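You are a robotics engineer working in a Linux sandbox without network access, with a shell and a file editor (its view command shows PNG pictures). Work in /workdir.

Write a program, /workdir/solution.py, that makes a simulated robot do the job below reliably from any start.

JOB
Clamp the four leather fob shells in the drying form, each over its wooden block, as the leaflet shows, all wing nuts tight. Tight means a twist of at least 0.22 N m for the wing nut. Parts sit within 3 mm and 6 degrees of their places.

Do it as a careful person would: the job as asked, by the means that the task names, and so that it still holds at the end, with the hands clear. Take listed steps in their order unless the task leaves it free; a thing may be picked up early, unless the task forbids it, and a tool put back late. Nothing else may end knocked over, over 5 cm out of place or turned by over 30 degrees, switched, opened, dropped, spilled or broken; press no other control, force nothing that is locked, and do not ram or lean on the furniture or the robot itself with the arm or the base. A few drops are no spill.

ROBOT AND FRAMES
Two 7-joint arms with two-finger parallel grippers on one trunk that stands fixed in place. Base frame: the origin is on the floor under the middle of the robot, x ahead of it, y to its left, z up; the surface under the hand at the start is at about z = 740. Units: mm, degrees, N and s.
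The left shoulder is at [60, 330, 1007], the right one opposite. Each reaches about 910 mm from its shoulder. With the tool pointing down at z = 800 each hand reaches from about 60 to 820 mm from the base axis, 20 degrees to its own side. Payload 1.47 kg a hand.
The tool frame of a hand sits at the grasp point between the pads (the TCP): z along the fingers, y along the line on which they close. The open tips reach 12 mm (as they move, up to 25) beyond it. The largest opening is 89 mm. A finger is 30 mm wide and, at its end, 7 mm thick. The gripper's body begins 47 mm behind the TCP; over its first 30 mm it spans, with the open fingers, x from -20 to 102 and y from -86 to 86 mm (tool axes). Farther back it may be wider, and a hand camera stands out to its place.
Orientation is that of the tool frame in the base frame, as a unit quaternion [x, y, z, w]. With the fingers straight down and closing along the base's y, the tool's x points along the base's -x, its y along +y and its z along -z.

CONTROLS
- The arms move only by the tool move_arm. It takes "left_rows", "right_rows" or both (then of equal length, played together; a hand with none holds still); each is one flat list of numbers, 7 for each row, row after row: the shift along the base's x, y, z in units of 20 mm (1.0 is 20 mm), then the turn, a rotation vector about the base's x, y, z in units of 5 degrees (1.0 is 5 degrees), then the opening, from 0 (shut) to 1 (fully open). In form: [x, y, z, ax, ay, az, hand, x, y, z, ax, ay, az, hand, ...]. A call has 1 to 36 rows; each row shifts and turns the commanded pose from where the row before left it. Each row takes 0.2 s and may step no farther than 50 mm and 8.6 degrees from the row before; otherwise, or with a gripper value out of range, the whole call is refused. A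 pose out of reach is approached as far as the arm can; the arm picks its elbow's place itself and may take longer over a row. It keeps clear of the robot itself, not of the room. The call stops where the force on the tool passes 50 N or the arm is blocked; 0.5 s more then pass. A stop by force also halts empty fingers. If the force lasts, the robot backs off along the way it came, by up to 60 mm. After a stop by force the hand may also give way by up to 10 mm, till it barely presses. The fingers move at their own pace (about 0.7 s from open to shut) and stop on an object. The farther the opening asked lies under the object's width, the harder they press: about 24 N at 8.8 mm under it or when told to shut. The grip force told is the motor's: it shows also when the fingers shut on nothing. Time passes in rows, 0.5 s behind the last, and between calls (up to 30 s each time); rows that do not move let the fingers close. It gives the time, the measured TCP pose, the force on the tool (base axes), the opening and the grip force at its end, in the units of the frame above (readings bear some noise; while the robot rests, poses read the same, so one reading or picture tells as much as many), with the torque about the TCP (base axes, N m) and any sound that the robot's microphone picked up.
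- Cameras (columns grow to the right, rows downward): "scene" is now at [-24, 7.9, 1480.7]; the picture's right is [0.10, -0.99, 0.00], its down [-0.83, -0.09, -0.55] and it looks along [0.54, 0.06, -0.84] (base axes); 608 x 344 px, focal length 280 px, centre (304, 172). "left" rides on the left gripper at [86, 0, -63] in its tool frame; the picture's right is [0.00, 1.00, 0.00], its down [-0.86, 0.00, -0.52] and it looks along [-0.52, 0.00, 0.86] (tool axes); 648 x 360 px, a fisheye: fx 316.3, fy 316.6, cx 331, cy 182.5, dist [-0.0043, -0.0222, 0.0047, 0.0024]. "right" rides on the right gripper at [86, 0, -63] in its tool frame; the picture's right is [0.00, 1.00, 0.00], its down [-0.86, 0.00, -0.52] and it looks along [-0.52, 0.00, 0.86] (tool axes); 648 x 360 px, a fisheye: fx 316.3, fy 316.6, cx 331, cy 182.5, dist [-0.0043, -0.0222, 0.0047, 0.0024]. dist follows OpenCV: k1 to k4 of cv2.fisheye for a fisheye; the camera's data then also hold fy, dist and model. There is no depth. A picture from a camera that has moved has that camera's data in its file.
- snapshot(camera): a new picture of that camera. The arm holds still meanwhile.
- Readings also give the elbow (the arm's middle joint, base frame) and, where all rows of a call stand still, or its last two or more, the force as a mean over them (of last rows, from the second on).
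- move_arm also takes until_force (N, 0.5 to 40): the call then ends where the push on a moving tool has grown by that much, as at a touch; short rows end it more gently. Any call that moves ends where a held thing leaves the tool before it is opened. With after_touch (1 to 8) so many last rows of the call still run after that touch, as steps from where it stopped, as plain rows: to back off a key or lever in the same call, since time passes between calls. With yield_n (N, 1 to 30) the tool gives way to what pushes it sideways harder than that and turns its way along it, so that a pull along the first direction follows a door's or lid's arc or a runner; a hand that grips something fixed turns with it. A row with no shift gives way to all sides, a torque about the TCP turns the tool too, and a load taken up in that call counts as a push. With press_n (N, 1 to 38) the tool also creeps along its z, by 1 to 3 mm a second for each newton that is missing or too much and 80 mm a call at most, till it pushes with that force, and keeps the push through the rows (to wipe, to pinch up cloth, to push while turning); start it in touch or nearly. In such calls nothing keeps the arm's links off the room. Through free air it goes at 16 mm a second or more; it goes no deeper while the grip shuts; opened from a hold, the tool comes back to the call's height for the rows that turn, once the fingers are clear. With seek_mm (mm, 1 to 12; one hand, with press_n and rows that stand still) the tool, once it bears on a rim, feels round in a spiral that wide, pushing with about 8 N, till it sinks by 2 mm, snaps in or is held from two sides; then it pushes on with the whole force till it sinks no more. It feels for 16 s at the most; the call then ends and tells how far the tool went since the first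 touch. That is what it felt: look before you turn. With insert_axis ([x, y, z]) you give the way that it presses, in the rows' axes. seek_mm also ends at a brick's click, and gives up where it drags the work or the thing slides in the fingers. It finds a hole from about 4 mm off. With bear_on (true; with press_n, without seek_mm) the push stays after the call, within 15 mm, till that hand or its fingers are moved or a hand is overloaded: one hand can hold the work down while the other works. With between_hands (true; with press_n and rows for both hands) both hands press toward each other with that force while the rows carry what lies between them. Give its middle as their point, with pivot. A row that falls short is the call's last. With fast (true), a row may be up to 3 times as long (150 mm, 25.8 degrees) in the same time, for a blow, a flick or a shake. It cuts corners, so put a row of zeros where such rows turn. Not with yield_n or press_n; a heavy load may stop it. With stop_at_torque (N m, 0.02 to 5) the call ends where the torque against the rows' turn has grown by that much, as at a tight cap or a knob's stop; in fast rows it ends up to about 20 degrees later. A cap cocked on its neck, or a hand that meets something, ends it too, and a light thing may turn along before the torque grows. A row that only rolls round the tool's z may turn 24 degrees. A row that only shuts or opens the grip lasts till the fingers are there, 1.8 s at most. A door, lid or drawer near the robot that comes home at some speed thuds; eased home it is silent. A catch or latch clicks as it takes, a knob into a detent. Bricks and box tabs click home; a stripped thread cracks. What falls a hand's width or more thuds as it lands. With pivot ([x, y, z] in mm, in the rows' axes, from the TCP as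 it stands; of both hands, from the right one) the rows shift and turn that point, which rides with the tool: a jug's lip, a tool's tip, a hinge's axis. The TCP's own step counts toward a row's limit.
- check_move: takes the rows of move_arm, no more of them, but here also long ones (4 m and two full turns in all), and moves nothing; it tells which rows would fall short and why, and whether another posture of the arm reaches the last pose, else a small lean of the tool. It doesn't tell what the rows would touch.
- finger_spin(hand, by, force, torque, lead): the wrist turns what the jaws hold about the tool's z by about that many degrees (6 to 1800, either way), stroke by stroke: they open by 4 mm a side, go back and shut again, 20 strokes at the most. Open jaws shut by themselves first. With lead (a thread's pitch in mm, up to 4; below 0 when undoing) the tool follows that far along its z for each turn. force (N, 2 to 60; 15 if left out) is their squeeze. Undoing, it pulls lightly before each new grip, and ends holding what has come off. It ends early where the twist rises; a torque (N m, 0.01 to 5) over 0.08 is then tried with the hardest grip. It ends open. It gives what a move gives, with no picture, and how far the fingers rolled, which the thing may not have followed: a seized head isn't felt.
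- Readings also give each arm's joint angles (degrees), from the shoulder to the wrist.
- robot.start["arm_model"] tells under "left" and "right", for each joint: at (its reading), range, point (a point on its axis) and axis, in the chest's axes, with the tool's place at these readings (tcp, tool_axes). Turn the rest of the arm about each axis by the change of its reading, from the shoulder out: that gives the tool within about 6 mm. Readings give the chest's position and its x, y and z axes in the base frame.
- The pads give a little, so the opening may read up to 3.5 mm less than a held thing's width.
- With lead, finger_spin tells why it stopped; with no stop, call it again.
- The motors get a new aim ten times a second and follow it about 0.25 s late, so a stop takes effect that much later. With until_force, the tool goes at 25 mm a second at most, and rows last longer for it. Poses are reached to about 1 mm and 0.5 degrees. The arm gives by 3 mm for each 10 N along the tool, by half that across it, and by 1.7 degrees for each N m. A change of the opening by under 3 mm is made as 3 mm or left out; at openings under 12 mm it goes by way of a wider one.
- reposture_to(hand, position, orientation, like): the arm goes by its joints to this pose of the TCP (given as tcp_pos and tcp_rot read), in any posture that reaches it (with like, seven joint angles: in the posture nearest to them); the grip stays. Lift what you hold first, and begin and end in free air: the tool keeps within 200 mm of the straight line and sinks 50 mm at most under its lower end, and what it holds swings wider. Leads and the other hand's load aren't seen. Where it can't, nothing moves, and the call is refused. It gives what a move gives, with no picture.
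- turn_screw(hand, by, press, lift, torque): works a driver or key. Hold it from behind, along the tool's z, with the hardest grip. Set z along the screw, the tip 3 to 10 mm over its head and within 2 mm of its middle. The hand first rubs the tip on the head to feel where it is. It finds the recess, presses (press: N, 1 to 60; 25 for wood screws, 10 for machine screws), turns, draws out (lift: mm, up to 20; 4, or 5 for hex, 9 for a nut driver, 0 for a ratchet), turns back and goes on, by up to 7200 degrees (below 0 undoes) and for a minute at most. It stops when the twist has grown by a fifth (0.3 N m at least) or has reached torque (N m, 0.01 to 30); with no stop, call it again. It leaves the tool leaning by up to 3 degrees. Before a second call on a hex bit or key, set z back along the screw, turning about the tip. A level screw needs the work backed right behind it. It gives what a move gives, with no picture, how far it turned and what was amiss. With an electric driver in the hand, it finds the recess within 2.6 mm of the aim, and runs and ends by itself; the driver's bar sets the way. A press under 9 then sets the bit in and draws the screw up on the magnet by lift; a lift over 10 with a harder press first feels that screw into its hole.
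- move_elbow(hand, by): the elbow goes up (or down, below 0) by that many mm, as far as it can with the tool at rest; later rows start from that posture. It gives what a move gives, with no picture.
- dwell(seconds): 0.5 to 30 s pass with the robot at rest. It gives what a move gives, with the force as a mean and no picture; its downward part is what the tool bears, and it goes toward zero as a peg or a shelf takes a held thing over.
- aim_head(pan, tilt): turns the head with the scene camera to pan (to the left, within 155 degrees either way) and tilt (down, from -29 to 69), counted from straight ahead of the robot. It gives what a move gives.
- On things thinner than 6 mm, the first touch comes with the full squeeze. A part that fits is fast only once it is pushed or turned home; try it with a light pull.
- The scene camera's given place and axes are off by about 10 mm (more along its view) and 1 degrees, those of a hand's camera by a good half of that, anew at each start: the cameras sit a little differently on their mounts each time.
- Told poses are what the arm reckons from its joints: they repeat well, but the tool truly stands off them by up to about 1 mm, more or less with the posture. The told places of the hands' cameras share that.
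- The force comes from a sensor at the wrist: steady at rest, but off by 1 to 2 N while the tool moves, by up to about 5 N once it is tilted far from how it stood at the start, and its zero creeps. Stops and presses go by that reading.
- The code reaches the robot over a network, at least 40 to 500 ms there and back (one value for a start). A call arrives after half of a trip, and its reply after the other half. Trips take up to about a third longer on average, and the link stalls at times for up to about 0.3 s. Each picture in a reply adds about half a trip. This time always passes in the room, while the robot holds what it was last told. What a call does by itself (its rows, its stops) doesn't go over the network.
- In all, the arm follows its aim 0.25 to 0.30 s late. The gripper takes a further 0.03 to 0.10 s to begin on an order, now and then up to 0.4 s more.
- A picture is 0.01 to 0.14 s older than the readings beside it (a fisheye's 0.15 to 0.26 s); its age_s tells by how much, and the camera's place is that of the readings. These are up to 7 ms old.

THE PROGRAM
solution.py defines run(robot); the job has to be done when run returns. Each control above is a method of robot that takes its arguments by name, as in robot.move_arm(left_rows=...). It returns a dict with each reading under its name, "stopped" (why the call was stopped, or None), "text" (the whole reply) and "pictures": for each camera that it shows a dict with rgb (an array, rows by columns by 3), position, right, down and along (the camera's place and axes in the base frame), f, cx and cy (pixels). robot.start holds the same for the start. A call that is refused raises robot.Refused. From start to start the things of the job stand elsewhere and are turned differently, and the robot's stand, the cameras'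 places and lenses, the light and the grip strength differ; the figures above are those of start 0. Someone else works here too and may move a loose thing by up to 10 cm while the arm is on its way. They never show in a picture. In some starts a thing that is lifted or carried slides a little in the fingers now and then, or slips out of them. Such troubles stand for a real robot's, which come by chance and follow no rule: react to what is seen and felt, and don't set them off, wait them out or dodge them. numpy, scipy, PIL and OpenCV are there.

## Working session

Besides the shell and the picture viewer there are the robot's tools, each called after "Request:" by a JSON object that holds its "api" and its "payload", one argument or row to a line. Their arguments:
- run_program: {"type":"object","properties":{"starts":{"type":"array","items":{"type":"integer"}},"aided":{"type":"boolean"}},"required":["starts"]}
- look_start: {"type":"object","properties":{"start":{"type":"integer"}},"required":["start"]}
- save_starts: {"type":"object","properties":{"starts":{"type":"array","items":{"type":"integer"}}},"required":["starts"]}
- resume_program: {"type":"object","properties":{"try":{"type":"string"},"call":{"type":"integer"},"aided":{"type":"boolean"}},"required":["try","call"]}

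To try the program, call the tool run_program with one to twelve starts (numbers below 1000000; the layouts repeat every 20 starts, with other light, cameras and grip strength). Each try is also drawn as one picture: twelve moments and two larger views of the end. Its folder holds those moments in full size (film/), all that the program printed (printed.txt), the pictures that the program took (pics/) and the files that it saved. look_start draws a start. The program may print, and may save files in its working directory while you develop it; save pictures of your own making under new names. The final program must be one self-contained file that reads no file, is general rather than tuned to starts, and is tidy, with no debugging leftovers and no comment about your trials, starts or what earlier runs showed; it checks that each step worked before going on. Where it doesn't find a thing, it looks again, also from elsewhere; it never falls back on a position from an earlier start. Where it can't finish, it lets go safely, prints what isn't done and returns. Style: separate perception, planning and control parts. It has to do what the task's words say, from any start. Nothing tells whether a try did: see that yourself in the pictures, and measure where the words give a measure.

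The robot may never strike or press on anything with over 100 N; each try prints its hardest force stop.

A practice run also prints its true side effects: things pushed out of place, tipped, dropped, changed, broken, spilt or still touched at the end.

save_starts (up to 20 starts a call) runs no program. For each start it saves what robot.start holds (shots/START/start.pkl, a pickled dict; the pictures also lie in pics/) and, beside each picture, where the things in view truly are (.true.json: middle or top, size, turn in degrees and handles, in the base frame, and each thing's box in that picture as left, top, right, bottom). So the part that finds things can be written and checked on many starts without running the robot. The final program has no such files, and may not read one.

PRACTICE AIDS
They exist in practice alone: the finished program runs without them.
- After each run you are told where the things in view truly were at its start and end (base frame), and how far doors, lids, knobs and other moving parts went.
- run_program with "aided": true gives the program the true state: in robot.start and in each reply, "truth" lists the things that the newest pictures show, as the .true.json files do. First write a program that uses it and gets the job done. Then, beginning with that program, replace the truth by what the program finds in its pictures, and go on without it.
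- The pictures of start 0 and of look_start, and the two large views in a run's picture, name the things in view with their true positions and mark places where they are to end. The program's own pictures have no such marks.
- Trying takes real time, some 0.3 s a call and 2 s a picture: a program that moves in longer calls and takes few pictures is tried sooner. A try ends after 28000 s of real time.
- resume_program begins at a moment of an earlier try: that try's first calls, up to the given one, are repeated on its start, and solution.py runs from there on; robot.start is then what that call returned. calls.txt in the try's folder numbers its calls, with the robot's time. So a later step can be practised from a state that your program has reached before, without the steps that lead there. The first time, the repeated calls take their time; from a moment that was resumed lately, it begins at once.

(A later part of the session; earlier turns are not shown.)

View /workdir/v/sc0.png

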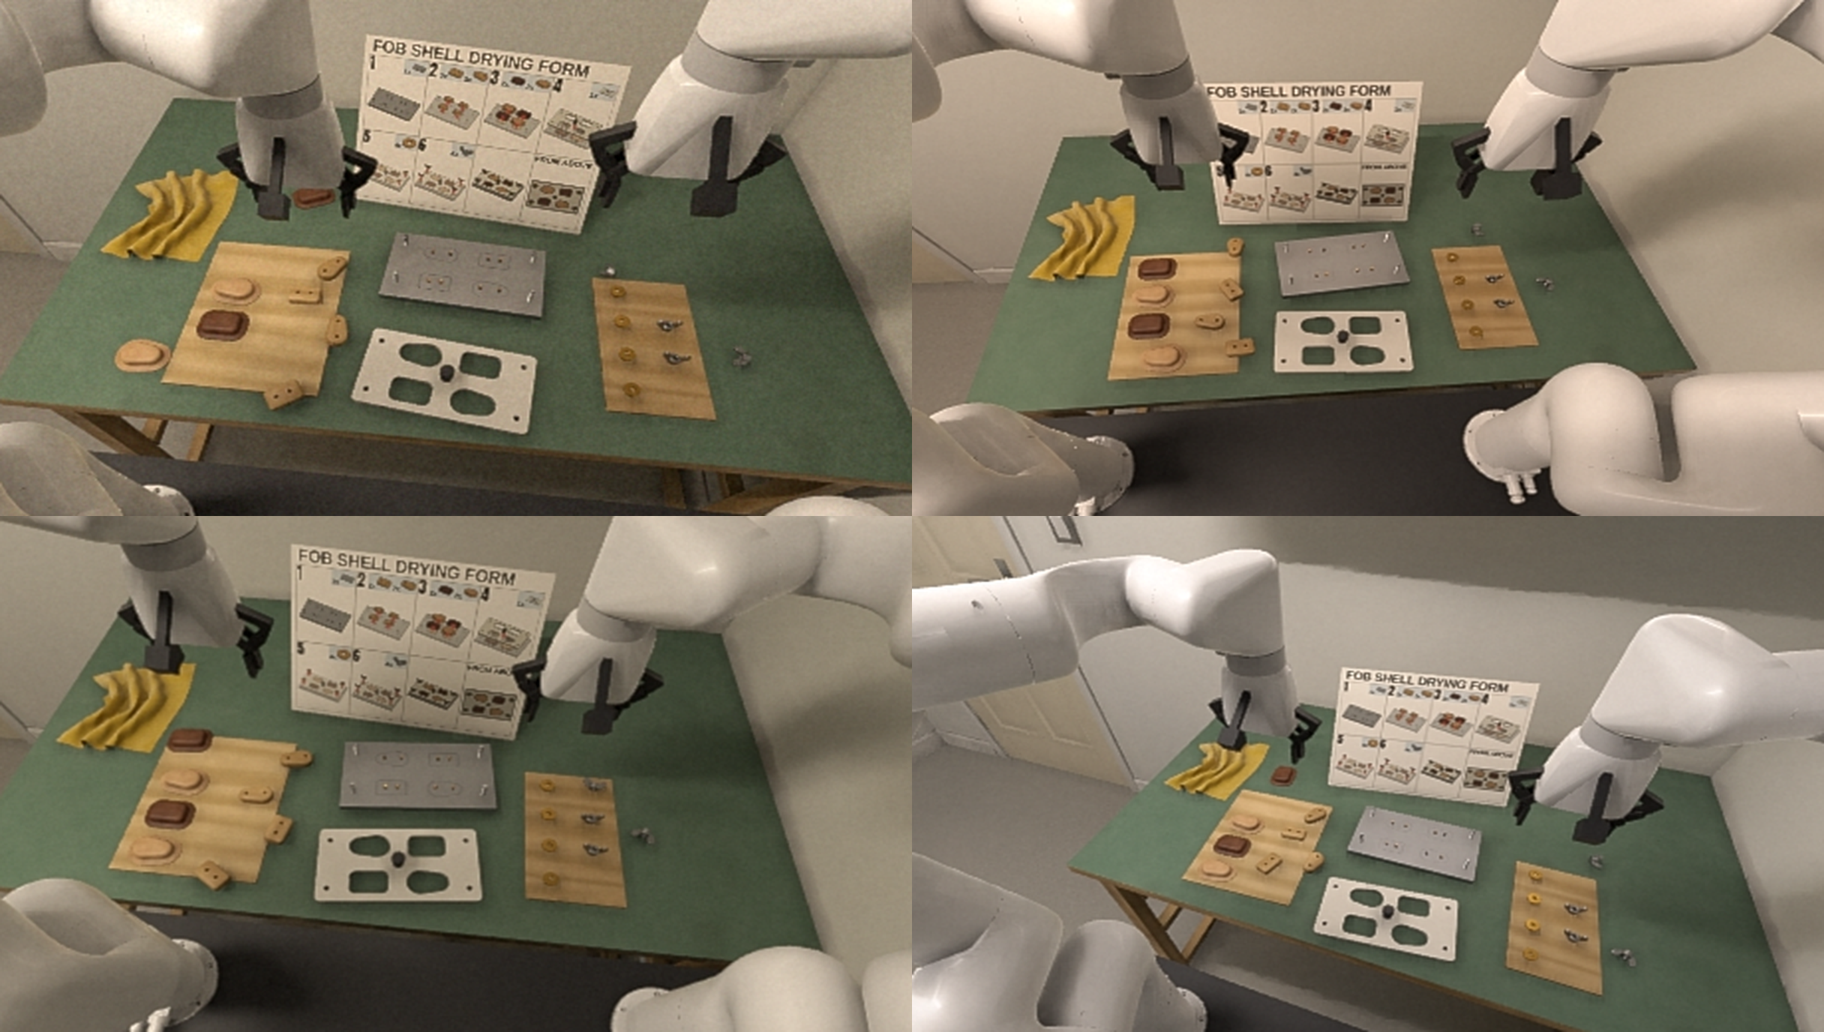

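View /workdir/v/leaf.png

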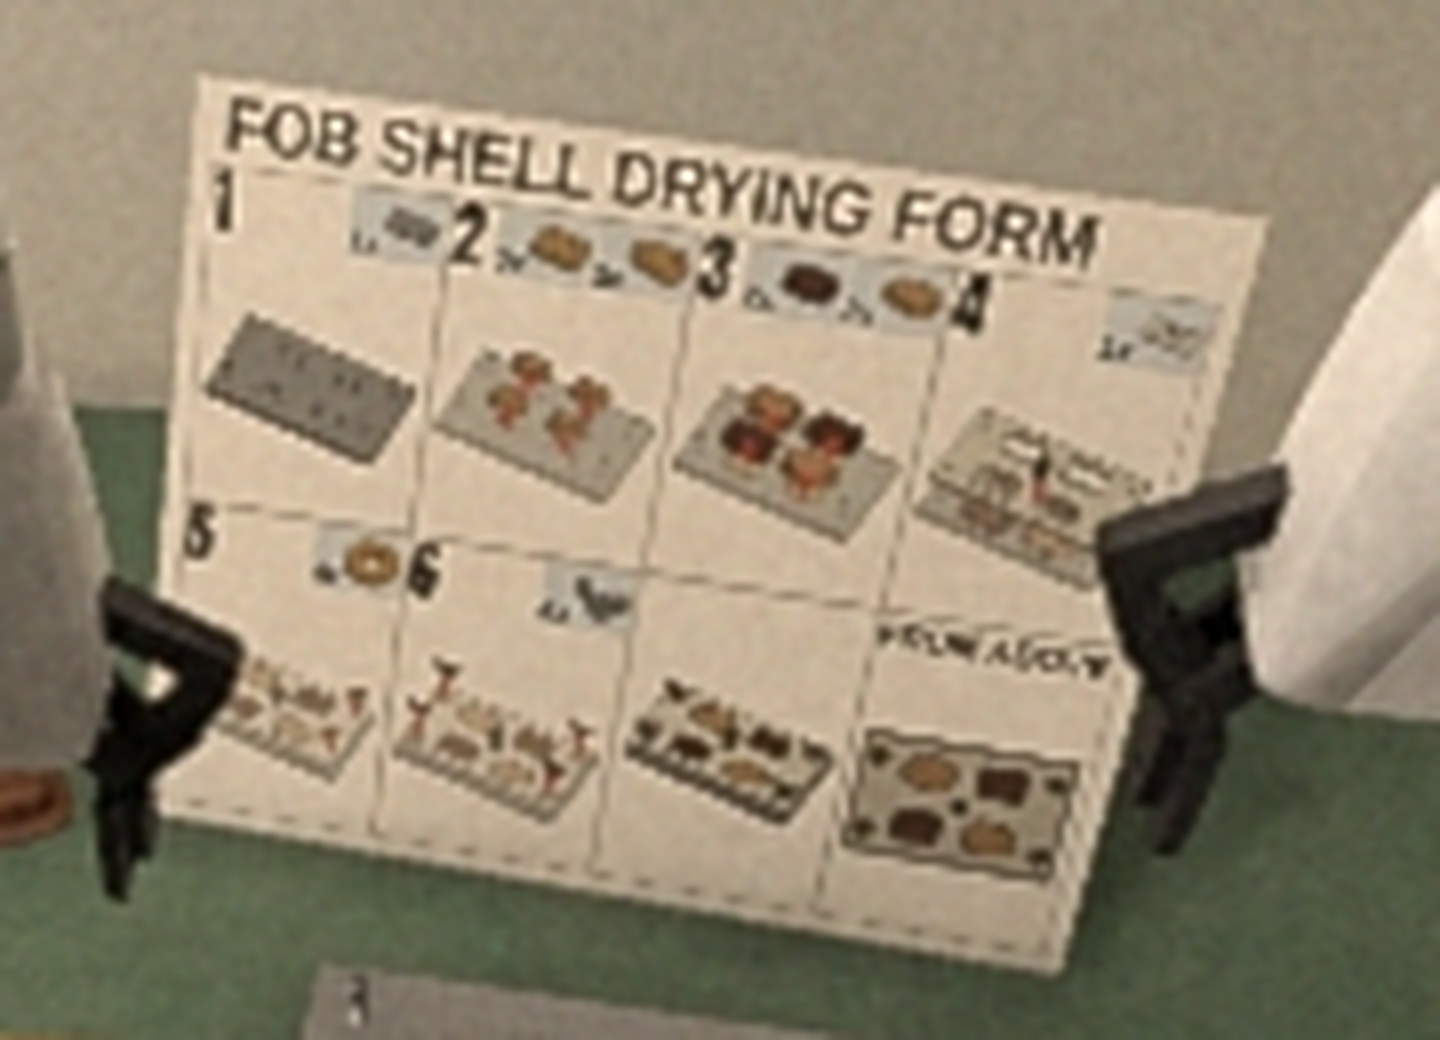

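```bash
cd /workdir; python3 -c "
import json,pickle
for s in range(20):
    T={}
    for c in ['scene','left','right']:
        for t in json.load(open(f'shots/{s}/pics/000_{c}.true.json'))['things']:
            T[(t['name'],tuple(t['centre']))]=t
    d=pickle.load(open(f'shots/{s}/start.pkl','rb'))
    print('==',s,d['left_tcp_pos'],d['right_tcp_pos'],d['head pan, tilt'],d['chest position'], d['left_tcp_rot'],d['right_tcp_rot'])
    for k in sorted(T):
        t=T[k]; print('   ',t['name'],t['centre'],'yaw',t['yaw'],'tilt',t['tilt'],t['foot_top_z'], {a:b for a,b in t.items() if a not in ('name','centre','yaw','tilt','foot_top_z','box','size')} or '')
"
```

```text
== 0 [433.1, 162.3, 1020.9] [412.5, -209.3, 1090.2] [5.8, 56.8] [-0.1, -0.1, 1007.0] [0.0, 1.0, 0.0, 0.0] [-0.001, 1.0, 0.0, 0.0]
    brass washer [334.0, -290.0, 756.0] yaw 90.0 tilt 0 [754.0, 758.0] 
    brass washer [398.0, -290.0, 756.0] yaw 90.0 tilt 0 [754.0, 758.0] 
    brass washer [462.0, -290.0, 756.0] yaw 90.0 tilt 0 [754.0, 758.0] 
    brass washer [526.0, -290.0, 756.0] yaw 90.0 tilt 0 [754.0, 758.0] 
    clamp frame [330.0, -26.0, 759.0] yaw -97.0 tilt 0 [740.0, 778.0] 
    drying form base [544.0, -43.0, 762.0] yaw -95.0 tilt 0 [740.0, 785.0] 
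    oval form block [400.0, 147.0, 751.0] yaw 6.0 tilt 14 [740.0, 763.0] 
    oval form block [531.0, 177.0, 753.0] yaw -36.0 tilt 0 [746.0, 760.0] 
    oval leather shell [325.0, 430.0, 749.0] yaw -92.0 tilt 0 [740.0, 757.0] 
    oval leather shell [466.0, 325.0, 755.0] yaw 90.0 tilt 0 [746.0, 763.0] 
    square form block [275.0, 201.0, 752.0] yaw 122.0 tilt 12 [739.0, 765.0] 
    square form block [466.0, 210.0, 753.0] yaw -88.0 tilt 0 [746.0, 760.0] 
    square leather shell [393.0, 325.0, 755.0] yaw -90.0 tilt 0 [746.0, 763.0] 
    square leather shell [722.0, 248.0, 749.0] yaw 117.0 tilt 0 [740.0, 757.0] 
    wing nut [398.0, -360.0, 757.0] yaw 82.0 tilt 0 [746.0, 768.0] 
    wing nut [415.0, -462.0, 748.0] yaw 164.0 tilt 90 [740.0, 757.0] 
== 1 [445.6, 123.2, 1047.7] [367.5, -281.5, 1083.6] [-4.8, 60.6] [0.0, -0.1, 1007.1] [0.0, 1.0, 0.0, -0.001] [-0.001, 1.0, 0.0, 0.0]
    brass washer [284.0, -340.0, 756.0] yaw 90.0 tilt 0 [754.0, 758.0] 
    brass washer [348.0, -340.0, 756.0] yaw 90.0 tilt 0 [754.0, 758.0] 
    brass washer [412.0, -340.0, 756.0] yaw 90.0 tilt 0 [754.0, 758.0] 
    brass washer [476.0, -340.0, 756.0] yaw 90.0 tilt 0 [754.0, 758.0] 
    clamp frame [285.0, -88.0, 759.0] yaw -94.0 tilt 0 [740.0, 778.0] 
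    drying form base [480.0, -104.0, 762.0] yaw -86.0 tilt 0 [740.0, 785.0] 
    oval form block [343.0, 160.0, 753.0] yaw 84.0 tilt 0 [746.0, 760.0] 
    oval form block [538.0, 115.0, 752.0] yaw 178.0 tilt 10 [740.0, 764.0] 
    oval leather shell [269.0, 241.0, 755.0] yaw 91.0 tilt 0 [746.0, 763.0] 
    oval leather shell [416.0, 275.0, 755.0] yaw 90.0 tilt 0 [746.0, 763.0] 
    square form block [280.0, 101.0, 752.0] yaw -82.0 tilt 12 [740.0, 765.0] 
    square form block [420.0, 121.0, 753.0] yaw 32.0 tilt 0 [746.0, 760.0] 
    square leather shell [343.0, 275.0, 755.0] yaw -90.0 tilt 0 [746.0, 763.0] 
    square leather shell [489.0, 275.0, 755.0] yaw -90.0 tilt 0 [746.0, 763.0] 
    wing nut [348.0, -410.0, 757.0] yaw 82.0 tilt 0 [746.0, 768.0] 
    wing nut [396.0, -518.0, 748.0] yaw -151.0 tilt 90 [740.0, 757.0] 
== 2 [429.1, 286.5, 1039.4] [435.1, -155.6, 992.3] [5.5, 60.8] [-0.0, -0.0, 1007.0] [-0.001, 1.0, 0.0, 0.0] [-0.001, 1.0, 0.0, 0.0]
    brass washer [284.0, -190.0, 756.0] yaw 90.0 tilt 0 [754.0, 758.0] 
    brass washer [348.0, -190.0, 756.0] yaw 90.0 tilt 0 [754.0, 758.0] 
    brass washer [412.0, -190.0, 756.0] yaw 90.0 tilt 0 [754.0, 758.0] 
    brass washer [476.0, -190.0, 756.0] yaw 90.0 tilt 0 [754.0, 758.0] 
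    clamp frame [288.0, 44.0, 759.0] yaw -83.0 tilt 0 [740.0, 778.0] 
    drying form base [476.0, 31.0, 762.0] yaw -84.0 tilt 0 [740.0, 785.0] 
    oval form block [398.0, 295.0, 753.0] yaw 99.0 tilt 0 [746.0, 760.0] 
    oval form block [488.0, 246.0, 752.0] yaw 114.0 tilt 10 [739.0, 764.0] 
    oval leather shell [270.0, 425.0, 755.0] yaw -90.0 tilt 0 [746.0, 763.0] 
    oval leather shell [416.0, 425.0, 755.0] yaw 90.0 tilt 0 [746.0, 763.0] 
    square form block [233.0, 320.0, 753.0] yaw -124.0 tilt 0 [746.0, 760.0] 
    square form block [332.0, 242.0, 751.0] yaw 169.0 tilt 11 [740.0, 761.0] 
    square leather shell [343.0, 425.0, 755.0] yaw -90.0 tilt 0 [746.0, 763.0] 
    square leather shell [514.0, 446.0, 755.0] yaw 95.0 tilt 0 [746.0, 763.0] 
    wing nut [348.0, -260.0, 757.0] yaw 82.0 tilt 0 [746.0, 768.0] 
    wing nut [488.0, -271.0, 754.0] yaw 75.0 tilt 90 [746.0, 763.0] 
== 3 [451.0, 301.1, 1066.3] [445.0, -125.1, 1046.7] [21.9, 48.4] [-0.3, -0.0, 1007.1] [0.0, 1.0, 0.0, 0.0] [-0.001, 1.0, 0.001, 0.0]
    brass washer [384.0, -190.0, 756.0] yaw 90.0 tilt 0 [754.0, 758.0] 
    brass washer [448.0, -190.0, 756.0] yaw 90.0 tilt 0 [754.0, 758.0] 
    brass washer [512.0, -190.0, 756.0] yaw 90.0 tilt 0 [754.0, 758.0] 
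    brass washer [576.0, -190.0, 756.0] yaw 90.0 tilt 0 [754.0, 758.0] 
    clamp frame [381.0, 60.0, 759.0] yaw -84.0 tilt 0 [740.0, 778.0] 
    drying form base [590.0, 52.0, 762.0] yaw -89.0 tilt 0 [740.0, 785.0] 
    oval form block [458.0, 236.0, 751.0] yaw 171.0 tilt 12 [739.0, 762.0] 
    oval form block [593.0, 283.0, 753.0] yaw 152.0 tilt 0 [746.0, 760.0] 
    oval leather shell [373.0, 413.0, 755.0] yaw -87.0 tilt 0 [746.0, 763.0] 
    oval leather shell [519.0, 421.0, 755.0] yaw 93.0 tilt 0 [746.0, 763.0] 
    square form block [424.0, 319.0, 753.0] yaw -20.0 tilt 0 [746.0, 760.0] 
    square form block [525.0, 306.0, 753.0] yaw -85.0 tilt 0 [746.0, 760.0] 
    square leather shell [446.0, 417.0, 755.0] yaw -87.0 tilt 0 [746.0, 763.0] 
    square leather shell [715.0, 415.0, 749.0] yaw 8.0 tilt 0 [740.0, 757.0] 
    wing nut [439.0, -343.0, 748.0] yaw -121.0 tilt 90 [740.0, 757.0] 
    wing nut [448.0, -260.0, 757.0] yaw 82.0 tilt 0 [746.0, 768.0] 
== 4 [388.4, 251.4, 1058.1] [448.3, -113.5, 1043.6] [6.2, 53.8] [0.0, -0.0, 1007.2] [0.0, 1.0, 0.0, 0.0] [-0.001, 1.0, 0.0, 0.0]
    brass washer [434.0, -140.0, 756.0] yaw 90.0 tilt 0 [754.0, 758.0] 
    brass washer [498.0, -140.0, 756.0] yaw 90.0 tilt 0 [754.0, 758.0] 
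    brass washer [562.0, -140.0, 756.0] yaw 90.0 tilt 0 [754.0, 758.0] 
    brass washer [626.0, -140.0, 756.0] yaw 90.0 tilt 0 [754.0, 758.0] 
    clamp frame [431.0, 96.0, 759.0] yaw -93.0 tilt 0 [740.0, 778.0] 
    drying form base [629.0, 103.0, 762.0] yaw -94.0 tilt 0 [740.0, 785.0] 
    oval form block [560.0, 289.0, 750.0] yaw -180.0 tilt 12 [739.0, 761.0] 
    oval form block [657.0, 392.0, 753.0] yaw 68.0 tilt 0 [746.0, 760.0] 
    oval leather shell [566.0, 475.0, 755.0] yaw 90.0 tilt 0 [746.0, 763.0] 
    oval leather shell [579.0, 635.0, 749.0] yaw 74.0 tilt 0 [740.0, 757.0] 
    square form block [502.0, 336.0, 753.0] yaw 90.0 tilt 0 [746.0, 760.0] 
    square form block [577.0, 389.0, 753.0] yaw -44.0 tilt 0 [746.0, 760.0] 
    square leather shell [494.0, 475.0, 755.0] yaw -90.0 tilt 0 [746.0, 763.0] 
    square leather shell [708.0, 494.0, 752.0] yaw 12.0 tilt 5 [740.0, 764.0] 
    wing nut [450.0, -299.0, 748.0] yaw 63.0 tilt 90 [740.0, 757.0] 
    wing nut [498.0, -210.0, 757.0] yaw 82.0 tilt 0 [746.0, 768.0] 
== 5 [372.4, 122.2, 1083.9] [428.3, -252.0, 1046.9] [-5.3, 53.1] [-0.1, 0.2, 1007.1] [0.0, 1.0, 0.0, 0.0] [0.0, 1.0, 0.0, 0.0]
    brass washer [484.0, -290.0, 756.0] yaw 90.0 tilt 0 [754.0, 758.0] 
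    brass washer [548.0, -290.0, 756.0] yaw 90.0 tilt 0 [754.0, 758.0] 
    brass washer [612.0, -290.0, 756.0] yaw 90.0 tilt 0 [754.0, 758.0] 
    brass washer [676.0, -290.0, 756.0] yaw 90.0 tilt 0 [754.0, 758.0] 
    clamp frame [488.0, -33.0, 759.0] yaw -94.0 tilt 0 [740.0, 778.0] 
    drying form base [679.0, -20.0, 762.0] yaw -97.0 tilt 0 [740.0, 785.0] 
    oval form block [551.0, 196.0, 753.0] yaw 34.0 tilt 0 [746.0, 760.0] 
    oval form block [721.0, 226.0, 753.0] yaw 34.0 tilt 0 [746.0, 760.0] 
    oval leather shell [428.0, 339.0, 754.0] yaw 35.0 tilt 9 [738.0, 770.0] 
    oval leather shell [616.0, 325.0, 755.0] yaw 90.0 tilt 0 [746.0, 763.0] 
    square form block [452.0, 142.0, 751.0] yaw 143.0 tilt 9 [740.0, 762.0] 
    square form block [634.0, 181.0, 753.0] yaw -149.0 tilt 0 [746.0, 760.0] 
    square leather shell [543.0, 325.0, 755.0] yaw -90.0 tilt 0 [746.0, 763.0] 
    square leather shell [728.0, 322.0, 755.0] yaw -75.0 tilt 0 [746.0, 763.0] 
    wing nut [438.0, -370.0, 747.0] yaw -55.0 tilt 121 [734.0, 760.0] 
    wing nut [548.0, -360.0, 757.0] yaw 82.0 tilt 0 [746.0, 768.0] 
== 6 [397.1, 237.1, 1061.3] [436.3, -153.2, 1022.5] [18.3, 57.9] [0.0, -0.1, 1007.1] [0.0, 1.0, 0.0, 0.0] [-0.001, 1.0, 0.0, 0.0]
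    brass washer [334.0, -190.0, 756.0] yaw 90.0 tilt 0 [754.0, 758.0] 
    brass washer [398.0, -190.0, 756.0] yaw 90.0 tilt 0 [754.0, 758.0] 
    brass washer [462.0, -190.0, 756.0] yaw 90.0 tilt 0 [754.0, 758.0] 
    brass washer [526.0, -190.0, 756.0] yaw 90.0 tilt 0 [754.0, 758.0] 
    clamp frame [324.0, 70.0, 759.0] yaw -94.0 tilt 0 [740.0, 778.0] 
    drying form base [513.0, 63.0, 762.0] yaw -87.0 tilt 0 [740.0, 785.0] 
    oval form block [387.0, 285.0, 753.0] yaw -166.0 tilt 0 [746.0, 760.0] 
    oval form block [618.0, 250.0, 747.0] yaw 96.0 tilt 0 [740.0, 754.0] 
    oval leather shell [266.0, 459.0, 753.0] yaw -136.0 tilt 7 [739.0, 767.0] 
    oval leather shell [466.0, 425.0, 755.0] yaw 90.0 tilt 0 [746.0, 763.0] 
    square form block [466.0, 310.0, 753.0] yaw -88.0 tilt 0 [746.0, 760.0] 
    square form block [586.0, 325.0, 752.0] yaw -78.0 tilt 14 [740.0, 764.0] 
    square leather shell [393.0, 425.0, 755.0] yaw -90.0 tilt 0 [746.0, 763.0] 
    square leather shell [595.0, 416.0, 753.0] yaw 93.0 tilt 8 [740.0, 765.0] 
    wing nut [398.0, -260.0, 757.0] yaw 82.0 tilt 0 [746.0, 768.0] 
    wing nut [513.0, -292.0, 754.0] yaw 30.0 tilt 90 [746.0, 763.0] 
== 7 [476.2, 254.1, 981.6] [442.8, -134.4, 1020.9] [5.9, 53.4] [-0.1, 0.0, 1006.9] [0.0, 1.0, 0.0, 0.001] [0.0, 1.0, 0.0, 0.0]
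    brass washer [384.0, -190.0, 756.0] yaw 90.0 tilt 0 [754.0, 758.0] 
    brass washer [448.0, -190.0, 756.0] yaw 90.0 tilt 0 [754.0, 758.0] 
    brass washer [512.0, -190.0, 756.0] yaw 90.0 tilt 0 [754.0, 758.0] 
    brass washer [576.0, -190.0, 756.0] yaw 90.0 tilt 0 [754.0, 758.0] 
    clamp frame [399.0, 54.0, 759.0] yaw -87.0 tilt 0 [740.0, 778.0] 
    drying form base [591.0, 46.0, 762.0] yaw -95.0 tilt 0 [740.0, 785.0] 
    oval form block [446.0, 270.0, 753.0] yaw -113.0 tilt 0 [746.0, 760.0] 
    oval form block [762.0, 386.0, 747.0] yaw -58.0 tilt 0 [740.0, 754.0] 
    oval leather shell [324.0, 423.0, 754.0] yaw 46.0 tilt 8 [738.0, 769.0] 
    oval leather shell [517.0, 425.0, 755.0] yaw 90.0 tilt 0 [746.0, 763.0] 
    square form block [332.0, 222.0, 747.0] yaw 166.0 tilt 0 [740.0, 754.0] 
    square form block [503.0, 260.0, 753.0] yaw 92.0 tilt 0 [746.0, 760.0] 
    square leather shell [444.0, 425.0, 755.0] yaw -90.0 tilt 0 [746.0, 763.0] 
    square leather shell [635.0, 299.0, 754.0] yaw 110.0 tilt 9 [739.0, 769.0] 
    wing nut [330.0, -160.0, 748.0] yaw 8.0 tilt 90 [740.0, 757.0] 
    wing nut [448.0, -260.0, 757.0] yaw 82.0 tilt 0 [746.0, 768.0] 
== 8 [535.1, 328.1, 1014.9] [379.5, -93.1, 1069.4] [11.3, 55.7] [0.2, 0.1, 1006.8] [0.0, 1.0, 0.0, 0.001] [-0.001, 1.0, 0.0, -0.001]
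    brass washer [379.0, -197.0, 756.0] yaw 92.0 tilt 0 [754.0, 758.0] 
    brass washer [443.0, -195.0, 756.0] yaw 92.0 tilt 0 [754.0, 758.0] 
    brass washer [507.0, -193.0, 756.0] yaw 92.0 tilt 0 [754.0, 758.0] 
    brass washer [571.0, -191.0, 756.0] yaw 92.0 tilt 0 [754.0, 758.0] 
    clamp frame [375.0, 68.0, 759.0] yaw -94.0 tilt 0 [740.0, 778.0] 
    drying form base [592.0, 70.0, 762.0] yaw -97.0 tilt 0 [740.0, 785.0] 
    oval form block [444.0, 299.0, 753.0] yaw 83.0 tilt 0 [746.0, 760.0] 
    oval form block [637.0, 305.0, 752.0] yaw 45.0 tilt 12 [738.0, 765.0] 
    oval leather shell [322.0, 435.0, 753.0] yaw 79.0 tilt 8 [739.0, 767.0] 
    oval leather shell [518.0, 413.0, 755.0] yaw 89.0 tilt 0 [746.0, 763.0] 
    square form block [387.0, 236.0, 751.0] yaw -22.0 tilt 12 [740.0, 763.0] 
    square form block [530.0, 259.0, 753.0] yaw 77.0 tilt 0 [746.0, 760.0] 
    square leather shell [445.0, 414.0, 755.0] yaw -91.0 tilt 0 [746.0, 763.0] 
    square leather shell [591.0, 413.0, 755.0] yaw -91.0 tilt 0 [746.0, 763.0] 
    wing nut [388.0, -119.0, 748.0] yaw -71.0 tilt 90 [740.0, 757.0] 
    wing nut [445.0, -265.0, 757.0] yaw 84.0 tilt 0 [746.0, 768.0] 
== 9 [379.3, 265.2, 1084.5] [484.6, -122.5, 1026.8] [9.0, 56.8] [-0.1, -0.3, 1006.8] [0.0, 1.0, 0.0, 0.0] [0.0, 1.0, 0.0, 0.0]
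    brass washer [334.0, -190.0, 756.0] yaw 90.0 tilt 0 [754.0, 758.0] 
    brass washer [398.0, -190.0, 756.0] yaw 90.0 tilt 0 [754.0, 758.0] 
    brass washer [462.0, -190.0, 756.0] yaw 90.0 tilt 0 [754.0, 758.0] 
    brass washer [526.0, -190.0, 756.0] yaw 90.0 tilt 0 [754.0, 758.0] 
    clamp frame [331.0, 48.0, 759.0] yaw -89.0 tilt 0 [740.0, 778.0] 
    drying form base [543.0, 68.0, 762.0] yaw -84.0 tilt 0 [740.0, 785.0] 
    oval form block [382.0, 246.0, 752.0] yaw -82.0 tilt 9 [740.0, 763.0] 
    oval form block [568.0, 261.0, 753.0] yaw 101.0 tilt 0 [746.0, 760.0] 
    oval leather shell [293.0, 384.0, 755.0] yaw 41.0 tilt 0 [746.0, 763.0] 
    oval leather shell [466.0, 425.0, 755.0] yaw 90.0 tilt 0 [746.0, 763.0] 
    square form block [301.0, 278.0, 753.0] yaw 174.0 tilt 0 [746.0, 760.0] 
    square form block [478.0, 290.0, 753.0] yaw 2.0 tilt 0 [746.0, 760.0] 
    square leather shell [393.0, 425.0, 755.0] yaw -90.0 tilt 0 [746.0, 763.0] 
    square leather shell [645.0, 369.0, 749.0] yaw 62.0 tilt 0 [740.0, 757.0] 
    wing nut [391.0, -370.0, 748.0] yaw -118.0 tilt 90 [740.0, 757.0] 
    wing nut [398.0, -260.0, 757.0] yaw 82.0 tilt 0 [746.0, 768.0] 
== 10 [447.5, 118.8, 1022.6] [458.0, -236.7, 1012.0] [-4.3, 56.7] [-0.0, -0.1, 1007.1] [-0.001, 1.0, 0.0, 0.0] [-0.001, 1.0, 0.0, 0.001]
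    brass washer [384.0, -290.0, 756.0] yaw 90.0 tilt 0 [754.0, 758.0] 
    brass washer [448.0, -290.0, 756.0] yaw 90.0 tilt 0 [754.0, 758.0] 
    brass washer [512.0, -290.0, 756.0] yaw 90.0 tilt 0 [754.0, 758.0] 
    brass washer [576.0, -290.0, 756.0] yaw 90.0 tilt 0 [754.0, 758.0] 
    clamp frame [385.0, -21.0, 759.0] yaw -92.0 tilt 0 [740.0, 778.0] 
    drying form base [598.0, -59.0, 762.0] yaw -88.0 tilt 0 [740.0, 785.0] 
    oval form block [439.0, 158.0, 753.0] yaw -40.0 tilt 0 [746.0, 760.0] 
    oval form block [629.0, 153.0, 752.0] yaw -84.0 tilt 24 [738.0, 767.0] 
    oval leather shell [317.0, 258.0, 753.0] yaw 50.0 tilt 7 [739.0, 768.0] 
    oval leather shell [516.0, 322.0, 755.0] yaw 89.0 tilt 0 [746.0, 763.0] 
    square form block [454.0, 446.0, 747.0] yaw 4.0 tilt 0 [740.0, 754.0] 
    square form block [514.0, 206.0, 753.0] yaw -89.0 tilt 0 [746.0, 760.0] 
    square leather shell [443.0, 323.0, 755.0] yaw -91.0 tilt 0 [746.0, 763.0] 
    square leather shell [613.0, 333.0, 755.0] yaw -53.0 tilt 0 [746.0, 763.0] 
    wing nut [307.0, -316.0, 748.0] yaw -164.0 tilt 90 [740.0, 757.0] 
    wing nut [448.0, -360.0, 757.0] yaw 82.0 tilt 0 [746.0, 768.0] 
== 11 [462.2, 309.0, 1012.9] [387.5, -56.0, 1041.0] [10.5, 57.9] [-0.1, 0.2, 1007.0] [0.0, 1.0, 0.001, -0.001] [0.0, 1.0, 0.0, 0.0]
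    brass washer [284.0, -190.0, 756.0] yaw 90.0 tilt 0 [754.0, 758.0] 
    brass washer [348.0, -190.0, 756.0] yaw 90.0 tilt 0 [754.0, 758.0] 
    brass washer [412.0, -190.0, 756.0] yaw 90.0 tilt 0 [754.0, 758.0] 
    brass washer [476.0, -190.0, 756.0] yaw 90.0 tilt 0 [754.0, 758.0] 
    clamp frame [298.0, 84.0, 759.0] yaw -88.0 tilt 0 [740.0, 778.0] 
    drying form base [471.0, 45.0, 762.0] yaw -94.0 tilt 0 [740.0, 785.0] 
    oval form block [345.0, 283.0, 753.0] yaw 179.0 tilt 0 [746.0, 760.0] 
    oval form block [674.0, 378.0, 747.0] yaw -69.0 tilt 0 [740.0, 754.0] 
    oval leather shell [246.0, 490.0, 753.0] yaw 106.0 tilt 6 [740.0, 765.0] 
    oval leather shell [419.0, 411.0, 755.0] yaw 87.0 tilt 0 [746.0, 763.0] 
    square form block [259.0, 334.0, 753.0] yaw -82.0 tilt 0 [746.0, 760.0] 
    square form block [414.0, 296.0, 753.0] yaw -91.0 tilt 0 [746.0, 760.0] 
    square leather shell [347.0, 414.0, 755.0] yaw -93.0 tilt 0 [746.0, 763.0] 
    square leather shell [540.0, 319.0, 753.0] yaw 175.0 tilt 7 [740.0, 767.0] 
    wing nut [272.0, -92.0, 748.0] yaw 0.0 tilt 90 [740.0, 757.0] 
    wing nut [348.0, -260.0, 757.0] yaw 82.0 tilt 0 [746.0, 768.0] 
== 12 [371.1, 124.9, 1087.1] [411.1, -212.9, 1088.5] [-6.8, 59.2] [0.0, 0.0, 1007.0] [0.0, 1.0, 0.0, 0.001] [0.0, 1.0, 0.0, 0.0]
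    brass washer [334.0, -340.0, 756.0] yaw 90.0 tilt 0 [754.0, 758.0] 
    brass washer [398.0, -340.0, 756.0] yaw 90.0 tilt 0 [754.0, 758.0] 
    brass washer [462.0, -340.0, 756.0] yaw 90.0 tilt 0 [754.0, 758.0] 
    brass washer [526.0, -340.0, 756.0] yaw 90.0 tilt 0 [754.0, 758.0] 
    clamp frame [345.0, -80.0, 759.0] yaw -90.0 tilt 0 [740.0, 778.0] 
    drying form base [515.0, -102.0, 762.0] yaw -96.0 tilt 0 [740.0, 785.0] 
    oval form block [394.0, 91.0, 750.0] yaw -174.0 tilt 12 [739.0, 761.0] 
    oval form block [598.0, 183.0, 750.0] yaw -50.0 tilt 9 [739.0, 762.0] 
    oval leather shell [288.0, 302.0, 755.0] yaw 123.0 tilt 0 [746.0, 763.0] 
    oval leather shell [466.0, 275.0, 755.0] yaw 90.0 tilt 0 [746.0, 763.0] 
    square form block [470.0, 91.0, 751.0] yaw -147.0 tilt 9 [740.0, 762.0] 
    square form block [539.0, 296.0, 753.0] yaw 62.0 tilt 0 [746.0, 760.0] 
    square leather shell [393.0, 275.0, 755.0] yaw -90.0 tilt 0 [746.0, 763.0] 
    square leather shell [706.0, 278.0, 749.0] yaw -60.0 tilt 0 [740.0, 757.0] 
    wing nut [398.0, -410.0, 757.0] yaw 82.0 tilt 0 [746.0, 768.0] 
    wing nut [602.0, -420.0, 748.0] yaw 8.0 tilt 90 [740.0, 757.0] 
== 13 [309.7, 642.9, 1034.1] [450.3, -106.7, 1011.8] [11.2, 58.7] [0.1, -0.1, 1007.0] [0.0, 1.0, -0.001, 0.0] [0.0, 1.0, 0.0, 0.0]
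    brass washer [284.0, -190.0, 756.0] yaw 90.0 tilt 0 [754.0, 758.0] 
    brass washer [348.0, -190.0, 756.0] yaw 90.0 tilt 0 [754.0, 758.0] 
    brass washer [412.0, -190.0, 756.0] yaw 90.0 tilt 0 [754.0, 758.0] 
    brass washer [476.0, -190.0, 756.0] yaw 90.0 tilt 0 [754.0, 758.0] 
    clamp frame [295.0, 103.0, 759.0] yaw -90.0 tilt 0 [740.0, 778.0] 
    drying form base [478.0, 56.0, 762.0] yaw -95.0 tilt 0 [740.0, 785.0] 
    oval form block [418.0, 237.0, 747.0] yaw -179.0 tilt 0 [740.0, 754.0] 
    oval form block [535.0, 271.0, 752.0] yaw -169.0 tilt 11 [740.0, 765.0] 
    oval leather shell [237.0, 444.0, 755.0] yaw -32.0 tilt 0 [746.0, 763.0] 
    oval leather shell [416.0, 425.0, 755.0] yaw 90.0 tilt 0 [746.0, 763.0] 
    square form block [346.0, 292.0, 753.0] yaw 161.0 tilt 0 [746.0, 760.0] 
    square form block [411.0, 549.0, 747.0] yaw -46.0 tilt 0 [740.0, 754.0] 
    square leather shell [343.0, 425.0, 755.0] yaw -90.0 tilt 0 [746.0, 763.0] 
    square leather shell [591.0, 409.0, 749.0] yaw -89.0 tilt 0 [740.0, 757.0] 
    wing nut [348.0, -260.0, 757.0] yaw 82.0 tilt 0 [746.0, 768.0] 
    wing nut [461.0, -297.0, 754.0] yaw 80.0 tilt 90 [746.0, 763.0] 
== 14 [456.1, 360.6, 997.1] [453.6, -90.8, 1034.3] [11.7, 53.6] [0.0, -0.0, 1006.9] [-0.002, 1.0, 0.0, -0.001] [-0.001, 1.0, 0.0, 0.0]
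    brass washer [435.0, -140.0, 756.0] yaw 89.0 tilt 0 [754.0, 758.0] 
    brass washer [499.0, -141.0, 756.0] yaw 89.0 tilt 0 [754.0, 758.0] 
    brass washer [563.0, -142.0, 756.0] yaw 89.0 tilt 0 [754.0, 758.0] 
    brass washer [627.0, -143.0, 756.0] yaw 89.0 tilt 0 [754.0, 758.0] 
    clamp frame [421.0, 93.0, 759.0] yaw -89.0 tilt 0 [740.0, 778.0] 
    drying form base [613.0, 92.0, 762.0] yaw -91.0 tilt 0 [740.0, 785.0] 
    oval form block [481.0, 322.0, 753.0] yaw 143.0 tilt 0 [746.0, 760.0] 
    oval form block [670.0, 312.0, 753.0] yaw 142.0 tilt 0 [746.0, 760.0] 
    oval leather shell [407.0, 526.0, 754.0] yaw -62.0 tilt 8 [739.0, 769.0] 
    oval leather shell [568.0, 463.0, 755.0] yaw 91.0 tilt 0 [746.0, 763.0] 
    square form block [499.0, 589.0, 747.0] yaw 133.0 tilt 0 [740.0, 754.0] 
    square form block [570.0, 348.0, 753.0] yaw -87.0 tilt 0 [746.0, 760.0] 
    square leather shell [495.0, 462.0, 755.0] yaw -89.0 tilt 0 [746.0, 763.0] 
    square leather shell [694.0, 434.0, 753.0] yaw -135.0 tilt 7 [739.0, 767.0] 
    wing nut [429.0, -313.0, 748.0] yaw 138.0 tilt 90 [740.0, 757.0] 
    wing nut [497.0, -211.0, 757.0] yaw 81.0 tilt 0 [746.0, 768.0] 
== 15 [433.2, 165.5, 1025.1] [431.8, -164.8, 1005.0] [-3.3, 60.1] [-0.0, 0.1, 1007.0] [-0.002, 1.0, -0.001, 0.001] [-0.001, 1.0, 0.001, 0.0]
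    brass washer [334.0, -290.0, 756.0] yaw 90.0 tilt 0 [754.0, 758.0] 
    brass washer [398.0, -290.0, 756.0] yaw 90.0 tilt 0 [754.0, 758.0] 
    brass washer [462.0, -290.0, 756.0] yaw 90.0 tilt 0 [754.0, 758.0] 
    brass washer [526.0, -290.0, 756.0] yaw 90.0 tilt 0 [754.0, 758.0] 
    clamp frame [358.0, -49.0, 759.0] yaw -93.0 tilt 0 [740.0, 778.0] 
    drying form base [543.0, -29.0, 762.0] yaw -97.0 tilt 0 [740.0, 785.0] 
    oval form block [393.0, 210.0, 753.0] yaw 84.0 tilt 0 [746.0, 760.0] 
    oval form block [428.0, 454.0, 747.0] yaw 57.0 tilt 0 [740.0, 754.0] 
    oval leather shell [276.0, 350.0, 754.0] yaw -174.0 tilt 8 [740.0, 768.0] 
    oval leather shell [466.0, 325.0, 755.0] yaw 90.0 tilt 0 [746.0, 763.0] 
    square form block [270.0, 187.0, 751.0] yaw 87.0 tilt 14 [740.0, 762.0] 
    square form block [389.0, 121.0, 747.0] yaw 13.0 tilt 0 [740.0, 754.0] 
    square leather shell [393.0, 325.0, 755.0] yaw -90.0 tilt 0 [746.0, 763.0] 
    square leather shell [597.0, 298.0, 753.0] yaw 18.0 tilt 6 [740.0, 766.0] 
    wing nut [398.0, -360.0, 757.0] yaw 82.0 tilt 0 [746.0, 768.0] 
    wing nut [590.0, -218.0, 748.0] yaw -11.0 tilt 90 [740.0, 757.0] 
== 16 [419.8, 194.0, 1018.0] [438.7, -149.5, 1050.5] [9.9, 57.9] [0.1, 0.1, 1006.9] [-0.001, 1.0, 0.0, 0.0] [0.002, 1.0, 0.002, 0.0]
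    brass washer [334.0, -190.0, 756.0] yaw 90.0 tilt 0 [754.0, 758.0] 
    brass washer [398.0, -190.0, 756.0] yaw 90.0 tilt 0 [754.0, 758.0] 
    brass washer [462.0, -190.0, 756.0] yaw 90.0 tilt 0 [754.0, 758.0] 
    brass washer [526.0, -190.0, 756.0] yaw 90.0 tilt 0 [754.0, 758.0] 
    clamp frame [327.0, 82.0, 759.0] yaw -86.0 tilt 0 [740.0, 778.0] 
    drying form base [522.0, 77.0, 762.0] yaw -92.0 tilt 0 [740.0, 785.0] 
    oval form block [412.0, 258.0, 753.0] yaw 100.0 tilt 0 [746.0, 760.0] 
    oval form block [550.0, 258.0, 753.0] yaw 45.0 tilt 0 [746.0, 760.0] 
    oval leather shell [272.0, 409.0, 754.0] yaw 153.0 tilt 7 [739.0, 768.0] 
    oval leather shell [466.0, 425.0, 755.0] yaw 90.0 tilt 0 [746.0, 763.0] 
    square form block [274.0, 268.0, 752.0] yaw -75.0 tilt 14 [740.0, 764.0] 
    square form block [466.0, 310.0, 753.0] yaw -88.0 tilt 0 [746.0, 760.0] 
    square leather shell [393.0, 425.0, 755.0] yaw -90.0 tilt 0 [746.0, 763.0] 
    square leather shell [557.0, 359.0, 755.0] yaw 21.0 tilt 0 [746.0, 763.0] 
    wing nut [338.0, -83.0, 748.0] yaw 17.0 tilt 90 [740.0, 757.0] 
    wing nut [398.0, -260.0, 757.0] yaw 82.0 tilt 0 [746.0, 768.0] 
== 17 [400.2, 233.0, 1073.2] [453.8, -90.3, 1032.7] [10.2, 58.3] [-0.0, 0.0, 1007.1] [-0.001, 1.0, 0.0, 0.001] [0.0, 1.0, 0.0, 0.0]
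    brass washer [334.0, -190.0, 756.0] yaw 90.0 tilt 0 [754.0, 758.0] 
    brass washer [398.0, -190.0, 756.0] yaw 90.0 tilt 0 [754.0, 758.0] 
    brass washer [462.0, -190.0, 756.0] yaw 90.0 tilt 0 [754.0, 758.0] 
    brass washer [526.0, -190.0, 756.0] yaw 90.0 tilt 0 [754.0, 758.0] 
    clamp frame [327.0, 59.0, 759.0] yaw -94.0 tilt 0 [740.0, 778.0] 
    drying form base [533.0, 81.0, 762.0] yaw -89.0 tilt 0 [740.0, 785.0] 
    oval form block [272.0, 321.0, 752.0] yaw 154.0 tilt 10 [739.0, 765.0] 
    oval form block [393.0, 310.0, 753.0] yaw 84.0 tilt 0 [746.0, 760.0] 
    oval leather shell [285.0, 456.0, 755.0] yaw 176.0 tilt 0 [746.0, 763.0] 
    oval leather shell [466.0, 425.0, 755.0] yaw 90.0 tilt 0 [746.0, 763.0] 
    square form block [292.0, 239.0, 751.0] yaw -44.0 tilt 8 [740.0, 762.0] 
    square form block [466.0, 310.0, 753.0] yaw -88.0 tilt 0 [746.0, 760.0] 
    square leather shell [393.0, 425.0, 755.0] yaw -90.0 tilt 0 [746.0, 763.0] 
    square leather shell [539.0, 425.0, 755.0] yaw -90.0 tilt 0 [746.0, 763.0] 
    wing nut [398.0, -260.0, 757.0] yaw 82.0 tilt 0 [746.0, 768.0] 
    wing nut [450.0, -429.0, 748.0] yaw 170.0 tilt 90 [740.0, 757.0] 
== 18 [399.3, 233.5, 1036.2] [376.3, -108.4, 1083.8] [-1.6, 58.9] [0.1, -0.2, 1007.0] [0.0, 1.0, 0.0, 0.0] [0.0, 1.0, 0.0, 0.0]
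    brass washer [331.0, -256.0, 756.0] yaw 97.0 tilt 0 [754.0, 758.0] 
    brass washer [395.0, -249.0, 756.0] yaw 97.0 tilt 0 [754.0, 758.0] 
    brass washer [459.0, -241.0, 756.0] yaw 97.0 tilt 0 [754.0, 758.0] 
    brass washer [522.0, -234.0, 756.0] yaw 97.0 tilt 0 [754.0, 758.0] 
    clamp frame [353.0, -8.0, 759.0] yaw -86.0 tilt 0 [740.0, 778.0] 
    drying form base [536.0, -4.0, 762.0] yaw -88.0 tilt 0 [740.0, 785.0] 
    oval form block [432.0, 185.0, 750.0] yaw -156.0 tilt 9 [739.0, 761.0] 
    oval form block [663.0, 361.0, 747.0] yaw -2.0 tilt 0 [740.0, 754.0] 
    oval leather shell [271.0, 337.0, 753.0] yaw 15.0 tilt 7 [739.0, 768.0] 
    oval leather shell [467.0, 375.0, 755.0] yaw 90.0 tilt 0 [746.0, 763.0] 
    square form block [326.0, 164.0, 747.0] yaw 10.0 tilt 0 [740.0, 754.0] 
    square form block [467.0, 260.0, 753.0] yaw -88.0 tilt 0 [746.0, 760.0] 
    square leather shell [394.0, 375.0, 755.0] yaw -90.0 tilt 0 [746.0, 763.0] 
    square leather shell [593.0, 268.0, 753.0] yaw 91.0 tilt 8 [740.0, 765.0] 
    wing nut [403.0, -318.0, 757.0] yaw 89.0 tilt 0 [746.0, 768.0] 
    wing nut [577.0, -383.0, 748.0] yaw -161.0 tilt 90 [740.0, 757.0] 
== 19 [449.5, 241.1, 1087.3] [443.9, -132.4, 1036.8] [15.9, 55.9] [0.0, 0.0, 1007.1] [0.0, 1.0, 0.001, 0.0] [0.001, 1.0, 0.0, 0.0]
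    brass washer [384.0, -190.0, 756.0] yaw 90.0 tilt 0 [754.0, 758.0] 
    brass washer [448.0, -190.0, 756.0] yaw 90.0 tilt 0 [754.0, 758.0] 
    brass washer [512.0, -190.0, 756.0] yaw 90.0 tilt 0 [754.0, 758.0] 
    brass washer [576.0, -190.0, 756.0] yaw 90.0 tilt 0 [754.0, 758.0] 
    clamp frame [415.0, 51.0, 759.0] yaw -93.0 tilt 0 [740.0, 778.0] 
    drying form base [587.0, 67.0, 762.0] yaw -89.0 tilt 0 [740.0, 785.0] 
    oval form block [438.0, 258.0, 753.0] yaw -175.0 tilt 0 [746.0, 760.0] 
    oval form block [692.0, 414.0, 747.0] yaw 40.0 tilt 0 [740.0, 754.0] 
    oval leather shell [332.0, 396.0, 755.0] yaw -122.0 tilt 0 [746.0, 763.0] 
    oval leather shell [516.0, 425.0, 755.0] yaw 90.0 tilt 0 [746.0, 763.0] 
    square form block [396.0, 534.0, 747.0] yaw -41.0 tilt 0 [740.0, 754.0] 
    square form block [517.0, 240.0, 751.0] yaw 36.0 tilt 9 [740.0, 762.0] 
    square leather shell [443.0, 425.0, 755.0] yaw -90.0 tilt 0 [746.0, 763.0] 
    square leather shell [589.0, 425.0, 755.0] yaw -90.0 tilt 0 [746.0, 763.0] 
    wing nut [415.0, -113.0, 748.0] yaw 163.0 tilt 90 [740.0, 757.0] 
    wing nut [448.0, -260.0, 757.0] yaw 82.0 tilt 0 [746.0, 768.0] 
```

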